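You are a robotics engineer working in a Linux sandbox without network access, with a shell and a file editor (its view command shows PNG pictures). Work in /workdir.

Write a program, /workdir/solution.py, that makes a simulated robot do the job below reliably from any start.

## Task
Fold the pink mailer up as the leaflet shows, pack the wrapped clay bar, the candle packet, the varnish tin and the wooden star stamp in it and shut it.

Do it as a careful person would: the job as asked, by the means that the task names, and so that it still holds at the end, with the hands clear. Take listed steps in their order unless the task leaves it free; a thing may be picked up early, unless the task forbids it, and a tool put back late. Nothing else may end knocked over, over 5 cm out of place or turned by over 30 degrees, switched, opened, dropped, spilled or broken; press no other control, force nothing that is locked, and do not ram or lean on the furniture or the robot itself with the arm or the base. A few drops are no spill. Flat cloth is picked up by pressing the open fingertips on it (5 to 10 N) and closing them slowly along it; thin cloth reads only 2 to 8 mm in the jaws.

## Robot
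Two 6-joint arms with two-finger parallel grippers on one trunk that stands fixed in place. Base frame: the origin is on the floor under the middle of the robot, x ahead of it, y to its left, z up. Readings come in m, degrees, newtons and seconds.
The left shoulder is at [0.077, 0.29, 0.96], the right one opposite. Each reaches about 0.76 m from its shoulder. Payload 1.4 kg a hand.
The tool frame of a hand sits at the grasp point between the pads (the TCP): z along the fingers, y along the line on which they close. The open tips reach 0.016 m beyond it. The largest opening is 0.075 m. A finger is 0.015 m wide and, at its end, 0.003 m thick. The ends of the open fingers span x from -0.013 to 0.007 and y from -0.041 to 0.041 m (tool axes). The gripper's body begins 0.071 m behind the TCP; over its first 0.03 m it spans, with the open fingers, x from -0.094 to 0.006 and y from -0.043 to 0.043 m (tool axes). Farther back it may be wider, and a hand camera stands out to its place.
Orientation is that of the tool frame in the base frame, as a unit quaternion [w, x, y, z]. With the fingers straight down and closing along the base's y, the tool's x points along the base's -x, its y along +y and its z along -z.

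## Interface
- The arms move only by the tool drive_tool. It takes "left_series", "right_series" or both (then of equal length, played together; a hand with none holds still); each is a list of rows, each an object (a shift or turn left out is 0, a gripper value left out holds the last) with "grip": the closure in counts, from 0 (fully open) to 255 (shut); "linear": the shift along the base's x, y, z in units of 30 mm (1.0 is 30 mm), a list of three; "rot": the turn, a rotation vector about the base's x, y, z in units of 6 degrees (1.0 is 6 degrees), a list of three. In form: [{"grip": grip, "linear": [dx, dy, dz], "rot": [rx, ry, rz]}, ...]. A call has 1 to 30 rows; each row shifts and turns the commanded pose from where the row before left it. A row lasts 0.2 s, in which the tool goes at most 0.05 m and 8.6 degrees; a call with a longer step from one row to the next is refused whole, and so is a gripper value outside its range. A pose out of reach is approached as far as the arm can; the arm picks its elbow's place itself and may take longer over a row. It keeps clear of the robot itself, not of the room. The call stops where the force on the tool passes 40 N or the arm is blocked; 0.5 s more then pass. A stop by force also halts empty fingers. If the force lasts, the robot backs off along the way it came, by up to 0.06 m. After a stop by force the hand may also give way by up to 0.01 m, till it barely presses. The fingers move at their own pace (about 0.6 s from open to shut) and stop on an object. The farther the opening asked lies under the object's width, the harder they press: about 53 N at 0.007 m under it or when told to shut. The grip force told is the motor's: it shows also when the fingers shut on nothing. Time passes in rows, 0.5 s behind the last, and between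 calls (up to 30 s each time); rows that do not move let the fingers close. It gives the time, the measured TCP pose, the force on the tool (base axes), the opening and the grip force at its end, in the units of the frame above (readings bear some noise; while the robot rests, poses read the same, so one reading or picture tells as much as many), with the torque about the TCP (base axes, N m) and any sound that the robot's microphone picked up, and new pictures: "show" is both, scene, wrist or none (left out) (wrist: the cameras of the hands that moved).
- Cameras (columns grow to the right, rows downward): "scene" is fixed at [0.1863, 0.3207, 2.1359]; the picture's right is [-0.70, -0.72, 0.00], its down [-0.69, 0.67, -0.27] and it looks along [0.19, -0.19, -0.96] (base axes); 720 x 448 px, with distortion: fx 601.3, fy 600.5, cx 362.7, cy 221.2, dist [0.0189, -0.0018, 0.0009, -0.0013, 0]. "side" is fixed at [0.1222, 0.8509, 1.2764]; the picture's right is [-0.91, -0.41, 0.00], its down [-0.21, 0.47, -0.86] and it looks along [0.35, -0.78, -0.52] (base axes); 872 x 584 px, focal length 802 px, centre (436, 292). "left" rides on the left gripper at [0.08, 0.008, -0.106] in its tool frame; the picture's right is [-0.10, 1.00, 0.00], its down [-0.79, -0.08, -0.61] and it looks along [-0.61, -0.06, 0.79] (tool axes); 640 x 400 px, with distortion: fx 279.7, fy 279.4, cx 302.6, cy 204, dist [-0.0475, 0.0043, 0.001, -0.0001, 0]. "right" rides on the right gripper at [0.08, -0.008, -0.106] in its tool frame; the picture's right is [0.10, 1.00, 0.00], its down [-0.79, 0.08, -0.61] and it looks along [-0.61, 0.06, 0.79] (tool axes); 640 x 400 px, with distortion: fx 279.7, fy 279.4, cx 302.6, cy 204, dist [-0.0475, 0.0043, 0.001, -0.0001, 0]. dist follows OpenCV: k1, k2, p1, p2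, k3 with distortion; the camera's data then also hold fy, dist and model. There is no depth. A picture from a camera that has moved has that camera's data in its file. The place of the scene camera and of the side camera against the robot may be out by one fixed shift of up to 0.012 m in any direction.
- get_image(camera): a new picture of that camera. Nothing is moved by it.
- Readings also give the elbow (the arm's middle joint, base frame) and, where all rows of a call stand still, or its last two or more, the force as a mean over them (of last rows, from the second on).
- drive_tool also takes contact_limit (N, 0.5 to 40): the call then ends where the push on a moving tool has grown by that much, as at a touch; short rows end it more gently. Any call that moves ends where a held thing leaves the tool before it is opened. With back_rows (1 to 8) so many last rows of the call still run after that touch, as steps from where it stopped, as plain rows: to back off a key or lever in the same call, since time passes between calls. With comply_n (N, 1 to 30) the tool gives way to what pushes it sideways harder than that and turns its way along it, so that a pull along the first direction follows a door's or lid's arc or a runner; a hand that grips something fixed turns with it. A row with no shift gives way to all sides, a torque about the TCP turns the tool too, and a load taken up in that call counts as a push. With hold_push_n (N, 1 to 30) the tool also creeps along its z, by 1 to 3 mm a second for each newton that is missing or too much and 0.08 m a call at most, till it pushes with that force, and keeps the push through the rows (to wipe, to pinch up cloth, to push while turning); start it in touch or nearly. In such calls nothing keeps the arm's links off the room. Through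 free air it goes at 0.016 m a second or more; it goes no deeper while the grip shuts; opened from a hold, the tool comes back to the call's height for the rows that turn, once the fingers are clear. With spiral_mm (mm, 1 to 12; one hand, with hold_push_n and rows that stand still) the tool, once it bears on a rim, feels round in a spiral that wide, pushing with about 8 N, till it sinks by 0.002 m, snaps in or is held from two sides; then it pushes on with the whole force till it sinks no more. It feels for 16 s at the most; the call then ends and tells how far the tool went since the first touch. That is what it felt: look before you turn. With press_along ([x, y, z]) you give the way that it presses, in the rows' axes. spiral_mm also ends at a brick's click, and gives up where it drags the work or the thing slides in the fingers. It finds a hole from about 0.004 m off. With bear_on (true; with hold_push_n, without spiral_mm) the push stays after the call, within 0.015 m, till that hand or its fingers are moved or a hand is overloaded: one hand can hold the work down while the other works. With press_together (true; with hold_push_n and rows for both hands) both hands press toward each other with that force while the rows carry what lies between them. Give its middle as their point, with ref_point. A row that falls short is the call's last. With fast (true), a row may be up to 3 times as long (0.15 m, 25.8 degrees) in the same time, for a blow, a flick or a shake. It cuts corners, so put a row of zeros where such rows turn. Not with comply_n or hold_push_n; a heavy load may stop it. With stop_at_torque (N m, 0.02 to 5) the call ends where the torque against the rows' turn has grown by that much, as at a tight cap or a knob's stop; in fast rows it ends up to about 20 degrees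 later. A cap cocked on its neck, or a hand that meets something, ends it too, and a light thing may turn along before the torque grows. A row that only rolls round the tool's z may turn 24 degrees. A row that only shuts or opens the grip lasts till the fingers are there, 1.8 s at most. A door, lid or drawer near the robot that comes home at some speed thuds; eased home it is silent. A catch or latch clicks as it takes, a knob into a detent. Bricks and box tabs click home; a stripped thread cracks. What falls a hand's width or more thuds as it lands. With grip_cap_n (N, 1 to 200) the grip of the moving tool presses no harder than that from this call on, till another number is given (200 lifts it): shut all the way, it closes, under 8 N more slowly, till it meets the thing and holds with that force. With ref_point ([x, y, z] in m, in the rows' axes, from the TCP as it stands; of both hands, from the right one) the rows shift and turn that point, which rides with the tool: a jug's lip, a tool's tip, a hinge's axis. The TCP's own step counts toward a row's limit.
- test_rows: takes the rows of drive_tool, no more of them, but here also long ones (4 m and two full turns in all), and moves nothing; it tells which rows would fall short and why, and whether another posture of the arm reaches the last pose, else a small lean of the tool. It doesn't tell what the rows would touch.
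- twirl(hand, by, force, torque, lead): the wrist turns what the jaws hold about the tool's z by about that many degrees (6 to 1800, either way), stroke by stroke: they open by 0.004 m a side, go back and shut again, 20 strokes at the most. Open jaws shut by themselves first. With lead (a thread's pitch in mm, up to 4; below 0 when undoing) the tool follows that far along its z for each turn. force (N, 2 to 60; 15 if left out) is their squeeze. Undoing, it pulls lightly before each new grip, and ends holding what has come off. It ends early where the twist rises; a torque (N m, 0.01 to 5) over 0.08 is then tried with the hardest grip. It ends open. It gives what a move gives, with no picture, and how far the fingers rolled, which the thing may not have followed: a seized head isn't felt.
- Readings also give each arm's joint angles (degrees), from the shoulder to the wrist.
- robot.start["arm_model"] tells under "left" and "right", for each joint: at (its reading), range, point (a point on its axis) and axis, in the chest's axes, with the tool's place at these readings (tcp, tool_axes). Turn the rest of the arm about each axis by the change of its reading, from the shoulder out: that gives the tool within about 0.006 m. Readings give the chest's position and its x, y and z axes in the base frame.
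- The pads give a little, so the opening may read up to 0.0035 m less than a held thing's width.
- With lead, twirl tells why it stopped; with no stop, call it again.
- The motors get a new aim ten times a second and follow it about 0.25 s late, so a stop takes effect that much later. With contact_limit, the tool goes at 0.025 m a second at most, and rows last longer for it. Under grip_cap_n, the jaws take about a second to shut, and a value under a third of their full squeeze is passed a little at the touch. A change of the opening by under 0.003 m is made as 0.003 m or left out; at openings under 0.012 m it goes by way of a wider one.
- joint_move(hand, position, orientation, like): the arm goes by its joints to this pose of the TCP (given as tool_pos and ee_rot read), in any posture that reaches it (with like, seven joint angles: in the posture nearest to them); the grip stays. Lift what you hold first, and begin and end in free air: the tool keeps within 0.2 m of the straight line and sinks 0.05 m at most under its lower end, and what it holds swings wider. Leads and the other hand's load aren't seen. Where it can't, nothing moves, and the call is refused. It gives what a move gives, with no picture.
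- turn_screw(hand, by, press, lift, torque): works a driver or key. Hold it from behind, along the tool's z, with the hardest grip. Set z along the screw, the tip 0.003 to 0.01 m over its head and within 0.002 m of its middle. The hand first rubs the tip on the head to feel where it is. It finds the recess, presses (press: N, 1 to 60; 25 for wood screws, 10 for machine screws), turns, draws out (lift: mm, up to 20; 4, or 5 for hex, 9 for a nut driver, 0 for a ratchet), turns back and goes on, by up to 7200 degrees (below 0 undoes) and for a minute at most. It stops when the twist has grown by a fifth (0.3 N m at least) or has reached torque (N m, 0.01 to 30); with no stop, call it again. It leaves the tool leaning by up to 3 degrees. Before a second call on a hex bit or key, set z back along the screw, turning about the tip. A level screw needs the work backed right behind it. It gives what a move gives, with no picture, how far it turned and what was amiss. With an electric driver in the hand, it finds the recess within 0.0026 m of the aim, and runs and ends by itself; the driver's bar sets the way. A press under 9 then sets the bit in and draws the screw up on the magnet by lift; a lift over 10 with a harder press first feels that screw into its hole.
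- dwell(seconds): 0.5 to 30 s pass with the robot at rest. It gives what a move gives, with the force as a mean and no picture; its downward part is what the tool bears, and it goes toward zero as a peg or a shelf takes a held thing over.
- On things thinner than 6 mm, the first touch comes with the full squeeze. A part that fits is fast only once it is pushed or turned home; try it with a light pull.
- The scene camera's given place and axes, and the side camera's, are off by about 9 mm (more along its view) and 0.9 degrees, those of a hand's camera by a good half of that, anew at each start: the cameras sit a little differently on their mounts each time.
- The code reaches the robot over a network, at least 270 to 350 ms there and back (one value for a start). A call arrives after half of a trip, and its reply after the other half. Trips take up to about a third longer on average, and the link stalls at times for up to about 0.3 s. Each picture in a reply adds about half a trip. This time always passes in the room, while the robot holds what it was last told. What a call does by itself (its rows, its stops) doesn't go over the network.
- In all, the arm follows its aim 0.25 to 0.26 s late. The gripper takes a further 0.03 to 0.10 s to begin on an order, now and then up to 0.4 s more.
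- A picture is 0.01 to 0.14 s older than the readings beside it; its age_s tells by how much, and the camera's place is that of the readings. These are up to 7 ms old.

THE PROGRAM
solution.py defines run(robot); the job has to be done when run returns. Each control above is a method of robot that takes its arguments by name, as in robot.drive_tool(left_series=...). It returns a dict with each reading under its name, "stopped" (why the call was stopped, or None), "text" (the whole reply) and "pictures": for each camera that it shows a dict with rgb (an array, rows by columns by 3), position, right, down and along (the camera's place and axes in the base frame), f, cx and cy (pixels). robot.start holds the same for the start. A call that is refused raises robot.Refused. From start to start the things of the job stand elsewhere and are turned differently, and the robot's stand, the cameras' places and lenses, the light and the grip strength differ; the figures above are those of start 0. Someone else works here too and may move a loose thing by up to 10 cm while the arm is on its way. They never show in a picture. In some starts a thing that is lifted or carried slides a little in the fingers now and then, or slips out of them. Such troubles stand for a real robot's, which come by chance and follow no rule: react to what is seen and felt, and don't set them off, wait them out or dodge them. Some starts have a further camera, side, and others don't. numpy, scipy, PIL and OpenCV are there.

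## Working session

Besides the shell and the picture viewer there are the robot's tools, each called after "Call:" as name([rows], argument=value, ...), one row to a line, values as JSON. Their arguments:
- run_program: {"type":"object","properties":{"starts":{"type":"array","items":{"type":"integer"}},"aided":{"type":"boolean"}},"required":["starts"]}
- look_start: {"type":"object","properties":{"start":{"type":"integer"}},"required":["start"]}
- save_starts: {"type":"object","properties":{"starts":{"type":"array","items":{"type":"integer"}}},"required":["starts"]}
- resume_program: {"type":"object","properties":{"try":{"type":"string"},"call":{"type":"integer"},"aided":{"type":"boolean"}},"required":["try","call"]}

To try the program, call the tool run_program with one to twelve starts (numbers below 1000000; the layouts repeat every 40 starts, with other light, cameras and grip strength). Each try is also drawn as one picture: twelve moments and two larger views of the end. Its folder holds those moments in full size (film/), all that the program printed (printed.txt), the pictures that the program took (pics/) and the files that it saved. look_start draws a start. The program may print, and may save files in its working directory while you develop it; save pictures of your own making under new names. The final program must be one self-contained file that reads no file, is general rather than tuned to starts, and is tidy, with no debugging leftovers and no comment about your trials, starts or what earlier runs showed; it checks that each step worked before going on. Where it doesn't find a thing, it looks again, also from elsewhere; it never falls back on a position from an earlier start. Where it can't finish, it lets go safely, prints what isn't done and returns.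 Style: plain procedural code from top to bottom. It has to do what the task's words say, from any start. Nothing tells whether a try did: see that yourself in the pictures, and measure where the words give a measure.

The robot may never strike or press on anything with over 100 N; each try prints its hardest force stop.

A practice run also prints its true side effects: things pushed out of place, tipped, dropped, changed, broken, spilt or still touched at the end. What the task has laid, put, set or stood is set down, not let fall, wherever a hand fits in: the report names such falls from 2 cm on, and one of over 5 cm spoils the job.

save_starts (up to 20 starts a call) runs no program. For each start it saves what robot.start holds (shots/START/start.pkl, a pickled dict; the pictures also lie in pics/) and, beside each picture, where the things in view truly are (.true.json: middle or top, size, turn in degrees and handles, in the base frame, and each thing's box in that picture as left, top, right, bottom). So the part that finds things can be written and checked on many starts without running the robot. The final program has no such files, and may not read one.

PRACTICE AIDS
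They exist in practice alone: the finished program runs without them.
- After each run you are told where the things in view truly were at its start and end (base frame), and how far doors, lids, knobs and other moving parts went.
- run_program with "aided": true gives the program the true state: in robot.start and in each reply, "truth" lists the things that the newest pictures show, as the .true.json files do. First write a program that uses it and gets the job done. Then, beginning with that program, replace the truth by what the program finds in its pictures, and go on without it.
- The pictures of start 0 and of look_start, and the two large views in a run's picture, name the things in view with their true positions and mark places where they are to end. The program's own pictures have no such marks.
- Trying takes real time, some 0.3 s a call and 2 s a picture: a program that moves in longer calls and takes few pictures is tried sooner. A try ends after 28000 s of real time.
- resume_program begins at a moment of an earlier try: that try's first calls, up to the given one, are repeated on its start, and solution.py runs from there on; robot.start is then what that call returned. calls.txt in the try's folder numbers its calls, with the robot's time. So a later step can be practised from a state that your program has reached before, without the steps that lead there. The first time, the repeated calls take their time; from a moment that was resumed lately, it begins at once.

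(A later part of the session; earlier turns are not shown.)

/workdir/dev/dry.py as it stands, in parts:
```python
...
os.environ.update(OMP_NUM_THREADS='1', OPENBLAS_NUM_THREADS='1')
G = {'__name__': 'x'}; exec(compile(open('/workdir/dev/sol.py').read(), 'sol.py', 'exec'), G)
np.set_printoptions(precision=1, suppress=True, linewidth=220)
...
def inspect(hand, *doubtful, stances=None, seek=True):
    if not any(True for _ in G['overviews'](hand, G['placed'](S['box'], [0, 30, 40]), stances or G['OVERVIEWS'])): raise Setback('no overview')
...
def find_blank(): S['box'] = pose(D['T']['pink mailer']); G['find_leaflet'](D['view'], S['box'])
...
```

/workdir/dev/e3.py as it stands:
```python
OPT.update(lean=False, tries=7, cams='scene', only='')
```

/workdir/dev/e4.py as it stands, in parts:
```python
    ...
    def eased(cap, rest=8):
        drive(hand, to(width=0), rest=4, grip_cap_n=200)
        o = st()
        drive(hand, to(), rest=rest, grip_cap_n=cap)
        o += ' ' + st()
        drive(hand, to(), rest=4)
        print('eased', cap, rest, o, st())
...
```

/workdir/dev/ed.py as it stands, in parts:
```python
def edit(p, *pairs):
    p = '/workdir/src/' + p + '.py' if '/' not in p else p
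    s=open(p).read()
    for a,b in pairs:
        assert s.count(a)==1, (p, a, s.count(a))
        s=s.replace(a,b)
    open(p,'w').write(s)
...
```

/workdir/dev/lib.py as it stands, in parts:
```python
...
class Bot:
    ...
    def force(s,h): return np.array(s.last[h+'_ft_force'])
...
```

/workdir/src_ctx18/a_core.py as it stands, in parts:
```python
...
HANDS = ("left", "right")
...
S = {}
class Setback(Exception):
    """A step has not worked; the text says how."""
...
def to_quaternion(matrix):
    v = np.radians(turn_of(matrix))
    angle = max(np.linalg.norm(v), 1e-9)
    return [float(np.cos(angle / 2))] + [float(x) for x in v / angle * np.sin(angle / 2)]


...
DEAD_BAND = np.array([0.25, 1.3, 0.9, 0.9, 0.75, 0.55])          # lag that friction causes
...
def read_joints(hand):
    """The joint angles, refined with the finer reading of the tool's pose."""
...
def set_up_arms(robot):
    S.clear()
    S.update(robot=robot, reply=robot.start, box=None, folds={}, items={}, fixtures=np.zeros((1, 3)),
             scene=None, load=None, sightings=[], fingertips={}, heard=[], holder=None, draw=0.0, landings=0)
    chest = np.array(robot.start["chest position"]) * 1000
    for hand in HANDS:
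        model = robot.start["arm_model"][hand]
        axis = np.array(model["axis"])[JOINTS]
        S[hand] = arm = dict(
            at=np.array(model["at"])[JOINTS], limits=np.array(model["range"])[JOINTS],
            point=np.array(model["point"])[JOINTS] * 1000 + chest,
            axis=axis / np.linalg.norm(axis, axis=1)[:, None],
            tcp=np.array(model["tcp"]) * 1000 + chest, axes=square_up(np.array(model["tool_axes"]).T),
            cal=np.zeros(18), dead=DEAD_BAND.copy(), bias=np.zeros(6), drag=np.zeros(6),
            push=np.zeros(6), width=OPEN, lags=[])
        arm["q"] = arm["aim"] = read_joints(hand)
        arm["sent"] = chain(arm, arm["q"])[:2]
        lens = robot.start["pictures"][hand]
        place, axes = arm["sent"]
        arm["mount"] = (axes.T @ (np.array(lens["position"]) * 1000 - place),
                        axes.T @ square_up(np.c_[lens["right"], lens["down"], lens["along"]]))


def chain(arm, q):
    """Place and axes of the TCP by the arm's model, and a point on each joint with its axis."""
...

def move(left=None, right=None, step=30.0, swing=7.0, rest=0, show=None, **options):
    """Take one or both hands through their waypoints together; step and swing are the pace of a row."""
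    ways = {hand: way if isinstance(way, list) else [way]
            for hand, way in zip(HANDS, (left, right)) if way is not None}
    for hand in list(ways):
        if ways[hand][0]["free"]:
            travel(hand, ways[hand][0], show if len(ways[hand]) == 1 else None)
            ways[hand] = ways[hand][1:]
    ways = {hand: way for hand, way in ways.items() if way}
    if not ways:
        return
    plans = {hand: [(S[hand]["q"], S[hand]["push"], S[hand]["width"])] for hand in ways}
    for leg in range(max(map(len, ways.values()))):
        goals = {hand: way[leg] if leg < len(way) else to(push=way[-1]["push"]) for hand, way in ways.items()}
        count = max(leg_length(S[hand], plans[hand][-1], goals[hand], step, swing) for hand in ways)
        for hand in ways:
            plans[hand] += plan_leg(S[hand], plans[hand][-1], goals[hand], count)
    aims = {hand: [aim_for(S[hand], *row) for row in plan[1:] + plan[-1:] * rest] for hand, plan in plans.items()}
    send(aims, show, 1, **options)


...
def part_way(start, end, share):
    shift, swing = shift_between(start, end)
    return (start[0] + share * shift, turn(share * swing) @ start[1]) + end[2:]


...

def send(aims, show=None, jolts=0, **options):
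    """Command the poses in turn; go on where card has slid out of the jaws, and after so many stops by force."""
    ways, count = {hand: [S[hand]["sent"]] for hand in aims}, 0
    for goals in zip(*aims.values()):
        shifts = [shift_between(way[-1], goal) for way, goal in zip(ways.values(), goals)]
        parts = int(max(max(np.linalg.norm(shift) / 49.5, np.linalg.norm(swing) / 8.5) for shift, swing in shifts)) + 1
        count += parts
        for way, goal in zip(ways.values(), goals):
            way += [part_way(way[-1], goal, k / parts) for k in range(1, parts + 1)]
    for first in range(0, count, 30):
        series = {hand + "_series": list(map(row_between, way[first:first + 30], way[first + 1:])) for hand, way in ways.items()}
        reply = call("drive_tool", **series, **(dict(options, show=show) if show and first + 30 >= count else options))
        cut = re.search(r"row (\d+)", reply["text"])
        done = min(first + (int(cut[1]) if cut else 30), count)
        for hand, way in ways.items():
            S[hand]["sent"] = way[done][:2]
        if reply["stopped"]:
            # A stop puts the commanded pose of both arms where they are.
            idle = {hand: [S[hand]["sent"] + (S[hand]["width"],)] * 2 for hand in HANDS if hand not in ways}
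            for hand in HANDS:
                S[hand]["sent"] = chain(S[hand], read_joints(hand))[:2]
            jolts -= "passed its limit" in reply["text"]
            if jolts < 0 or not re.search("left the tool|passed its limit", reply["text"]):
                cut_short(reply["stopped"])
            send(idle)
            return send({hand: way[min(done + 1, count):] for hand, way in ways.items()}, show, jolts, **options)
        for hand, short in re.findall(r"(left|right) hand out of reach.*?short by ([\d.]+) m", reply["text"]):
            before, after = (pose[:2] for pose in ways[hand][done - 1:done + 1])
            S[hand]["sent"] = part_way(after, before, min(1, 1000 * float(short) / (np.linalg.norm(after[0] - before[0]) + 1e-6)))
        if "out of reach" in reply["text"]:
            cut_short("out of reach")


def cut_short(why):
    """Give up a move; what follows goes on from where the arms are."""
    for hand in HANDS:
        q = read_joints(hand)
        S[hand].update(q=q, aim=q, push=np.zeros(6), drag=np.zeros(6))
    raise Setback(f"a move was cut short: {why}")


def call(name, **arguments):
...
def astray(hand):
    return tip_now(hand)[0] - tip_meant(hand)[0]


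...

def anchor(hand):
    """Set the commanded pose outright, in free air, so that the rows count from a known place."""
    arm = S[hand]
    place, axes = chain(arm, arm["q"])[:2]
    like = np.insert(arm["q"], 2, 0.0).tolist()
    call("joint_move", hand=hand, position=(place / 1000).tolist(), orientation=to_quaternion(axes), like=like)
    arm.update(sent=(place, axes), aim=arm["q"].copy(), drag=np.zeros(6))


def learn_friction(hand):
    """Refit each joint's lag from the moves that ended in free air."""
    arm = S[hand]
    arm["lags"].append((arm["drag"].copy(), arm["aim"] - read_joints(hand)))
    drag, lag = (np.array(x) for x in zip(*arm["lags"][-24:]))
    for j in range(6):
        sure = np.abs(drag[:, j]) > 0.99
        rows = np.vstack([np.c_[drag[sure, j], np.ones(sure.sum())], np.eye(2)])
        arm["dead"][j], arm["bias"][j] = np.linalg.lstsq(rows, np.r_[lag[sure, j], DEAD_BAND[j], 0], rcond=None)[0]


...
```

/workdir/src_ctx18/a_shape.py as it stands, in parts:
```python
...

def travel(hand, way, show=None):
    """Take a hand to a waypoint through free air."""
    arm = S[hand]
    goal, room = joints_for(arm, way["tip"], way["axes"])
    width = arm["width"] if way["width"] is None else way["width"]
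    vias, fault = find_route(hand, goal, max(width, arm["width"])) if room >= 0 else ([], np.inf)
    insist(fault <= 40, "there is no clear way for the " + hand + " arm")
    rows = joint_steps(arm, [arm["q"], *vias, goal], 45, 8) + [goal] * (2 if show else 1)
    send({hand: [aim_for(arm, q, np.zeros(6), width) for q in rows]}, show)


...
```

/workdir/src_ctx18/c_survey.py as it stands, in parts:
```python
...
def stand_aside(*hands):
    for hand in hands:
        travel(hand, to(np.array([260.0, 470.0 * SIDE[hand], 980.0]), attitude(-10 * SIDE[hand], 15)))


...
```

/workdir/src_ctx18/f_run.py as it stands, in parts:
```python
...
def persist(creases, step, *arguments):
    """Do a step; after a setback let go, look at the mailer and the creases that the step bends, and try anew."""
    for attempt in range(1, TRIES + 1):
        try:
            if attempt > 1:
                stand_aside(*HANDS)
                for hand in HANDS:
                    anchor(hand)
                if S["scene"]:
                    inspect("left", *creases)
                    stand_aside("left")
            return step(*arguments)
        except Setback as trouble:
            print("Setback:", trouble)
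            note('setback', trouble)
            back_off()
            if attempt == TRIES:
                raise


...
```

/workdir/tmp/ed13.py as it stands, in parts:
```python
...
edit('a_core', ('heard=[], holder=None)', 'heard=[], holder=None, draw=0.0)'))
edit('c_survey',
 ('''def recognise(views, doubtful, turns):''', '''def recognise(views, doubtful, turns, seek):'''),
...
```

```bash
cd /workdir; cat > tmp/e18.py <<'E'
import sys; sys.path.insert(0,'/workdir/dev')
from ed import *
edit('a_core',
('holder=None, draw=0.0, landings=0)', 'holder=None, draw=0.0, landings=0, adrift=False)'),
('rest=0, show=None, **options):', 'rest=0, **options):'),
('travel(hand, ways[hand][0], show if len(ways[hand]) == 1 else None)', 'travel(hand, ways[hand][0])'),
('send(aims, show, 1, **options)', 'send(aims, 1, **options)'),
('''def send(aims, show=None, jolts=0, **options):
    """Command the poses in turn; go on where card has slid out of the jaws, and after so many stops by force."""
''', '''def send(aims, jolts=0, **options):
    """Command the poses in turn; go on where card has slid out of the jaws, and after so many stops by force.

    An arm that has arrived may count as blocked for lagging its command, which is then eased."""
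'''),
('''        reply = call("drive_tool", **series, **(dict(options, show=show) if show and first + 30 >= count else options))
''', '''        reply = call("drive_tool", **series, **options)
'''),
('''            jolts -= "passed its limit" in reply["text"]
            if jolts < 0 or not re.search("left the tool|passed its limit", reply["text"]):
                cut_short(reply["stopped"])
            send(idle)
            return send({hand: way[min(done + 1, count):] for hand, way in ways.items()}, show, jolts, **options)
''', '''            S["adrift"] = True
            jolts -= "left the tool" not in reply["text"]
            rest = {hand: way[min(done + 1, count):] for hand, way in ways.items()}
            lagging = next((hand for hand in ways if hand + " hand): the arm was blocked" in reply["text"]), None)
            if lagging and done == count and jolts > -3 and np.linalg.norm(astray(lagging)) < 40:
                rest[lagging] = [part_way(S[lagging]["sent"], ways[lagging][-1], 0.5)]
            elif jolts < 0 or not re.search("left the tool|passed its limit", reply["text"]):
                cut_short(reply["stopped"])
            send(idle, min(jolts, 0))
            return send(rest, jolts, **options)
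'''),
('''drag=np.zeros(6))
    raise Setback(f"a move''', '''drag=np.zeros(6))
    raise Setback(f"a move'''),
('''def anchor(hand):
    """Set the commanded pose outright, in free air, so that the rows count from a known place."""
    arm = S[hand]
    place, axes = chain(arm, arm["q"])[:2]
    like = np.insert(arm["q"], 2, 0.0).tolist()
    call("joint_move", hand=hand, position=(place / 1000).tolist(), orientation=to_quaternion(axes), like=like)
    arm.update(sent=(place, axes), aim=arm["q"].copy(), drag=np.zeros(6))
''', '''def anchor():
    """Set the commanded poses outright, in free air; after a stop they are known only roughly."""
    for hand in HANDS:
        arm = S[hand]
        place, axes = chain(arm, arm["q"])[:2]
        like = np.insert(arm["q"], 2, 0.0).tolist()
        call("joint_move", hand=hand, position=(place / 1000).tolist(), orientation=to_quaternion(axes), like=like)
        arm.update(sent=(place, axes), aim=arm["q"].copy(), drag=np.zeros(6))
    S["adrift"] = False
'''),
('''    arm["lags"].append((arm["drag"].copy(), arm["aim"] - read_joints(hand)))
''', '''    usual = arm["drag"] * DEAD_BAND
    arm["lags"].append((arm["drag"].copy(), np.clip(arm["aim"] - read_joints(hand), usual - 1.2, usual + 1.2)))
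'''))
edit('a_shape',
('def travel(hand, way, show=None):', 'def travel(hand, way):'),
(' + [goal] * (2 if show else 1)', ' + [goal]'),
('for q in rows]}, show)', 'for q in rows]})'))
edit('c_survey', ('''    learn_friction(hand)
''', '''    if not S["adrift"]:
        learn_friction(hand)
'''))
edit('f_run',
('''    for hand in HANDS:
        anchor(hand)
    stand_aside(*HANDS)
    find_blank()''', '''    anchor()
    stand_aside(*HANDS)
    find_blank()'''),
('''            if attempt > 1:
                stand_aside(*HANDS)
                for hand in HANDS:
                    anchor(hand)
                if S["scene"]:
                    inspect("left", *creases)
                    stand_aside("left")
''', '''            if attempt > 1 or S["adrift"] and not S["holder"]:
                stand_aside(*HANDS)
                anchor()
            if attempt > 1 and S["scene"]:
                inspect("left", *creases)
                stand_aside("left")
'''))
E
python3 tmp/e18.py; grep -n "anchor\|send(" src/*.py dev/dry.py dev/hooks.py| cut -c1-170; python3 dev/build.py dev/e3.py; python3 dev/lint.py; sed -n '/^def send/,/^def cut_short/p' src/a_core.py
```

```text
src/a_core.py:259:    send(aims, 1, **options)
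src/a_core.py:285:def send(aims, jolts=0, **options):
src/a_core.py:316:            send(idle, min(jolts, 0))
src/a_core.py:317:            return send(rest, jolts, **options)
src/a_core.py:365:def anchor():
src/a_shape.py:185:    send({hand: [aim_for(arm, q, np.zeros(6), width) for q in rows]})
src/a_shape.py:209:            send({hand: [S[hand]["sent"] + (S[hand]["width"],)] * 4}, grip_cap_n=200)
src/f_run.py:9:    anchor()
src/f_run.py:73:                anchor()
dev/dry.py:20:def send(aims, show=None, jolts=0, **options):
dev/dry.py:98:G.update(check_unmoved=nothing, send=send, rep=nothing, note=lambda k, *a: a[-1], learn_friction=nothing, anchor=nothing, call=lambda *a, **k: S['reply'], f
shadows state in try_creases
shadows angles in try_creases
unused local None in run
unused local None in call
unused local a in rep
unused local b in rep
unused local None in run
unused local set_up_arms in run
shadows set_up_arms in run
never used: ['_set_up']
keys read, never written: set() written, never read: set()
def send(aims, jolts=0, **options):
    """Command the poses in turn; go on where card has slid out of the jaws, and after so many stops by force.

    An arm that has arrived may count as blocked for lagging its command, which is then eased."""
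    ways, count = {hand: [S[hand]["sent"]] for hand in aims}, 0
    for goals in zip(*aims.values()):
        shifts = [shift_between(way[-1], goal) for way, goal in zip(ways.values(), goals)]
        parts = int(max(max(np.linalg.norm(shift) / 49.5, np.linalg.norm(swing) / 8.5) for shift, swing in shifts)) + 1
        count += parts
        for way, goal in zip(ways.values(), goals):
            way += [part_way(way[-1], goal, k / parts) for k in range(1, parts + 1)]
    for first in range(0, count, 30):
        series = {hand + "_series": list(map(row_between, way[first:first + 30], way[first + 1:])) for hand, way in ways.items()}
        reply = call("drive_tool", **series, **options)
        cut = re.search(r"row (\d+)", reply["text"])
        done = min(first + (int(cut[1]) if cut else 30), count)
        for hand, way in ways.items():
            S[hand]["sent"] = way[done][:2]
        if reply["stopped"]:
            # A stop puts the commanded pose of both arms where they are.
            idle = {hand: [S[hand]["sent"] + (S[hand]["width"],)] * 2 for hand in HANDS if hand not in ways}
            for hand in HANDS:
                S[hand]["sent"] = chain(S[hand], read_joints(hand))[:2]
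            S["adrift"] = True
            jolts -= "left the tool" not in reply["text"]
            rest = {hand: way[min(done + 1, count):] for hand, way in ways.items()}
            lagging = next((hand for hand in ways if hand + " hand): the arm was blocked" in reply["text"]), None)
            if lagging and done == count and jolts > -3 and np.linalg.norm(astray(lagging)) < 40:
                rest[lagging] = [part_way(S[lagging]["sent"], ways[lagging][-1], 0.5)]
            elif jolts < 0 or not re.search("left the tool|passed its limit", reply["text"]):
                cut_short(reply["stopped"])
            send(idle, min(jolts, 0))
            return send(rest, jolts, **options)
        for hand, short in re.findall(r"(left|right) hand out of reach.*?short by ([\d.]+) m", reply["text"]):
            before, after = (pose[:2] for pose in ways[hand][done - 1:done + 1])
            S[hand]["sent"] = part_way(after, before, min(1, 1000 * float(short) / (np.linalg.norm(after[0] - before[0]) + 1e-6)))
        if "out of reach" in reply["text"]:
            cut_short("out of reach")


def cut_short(why):
```

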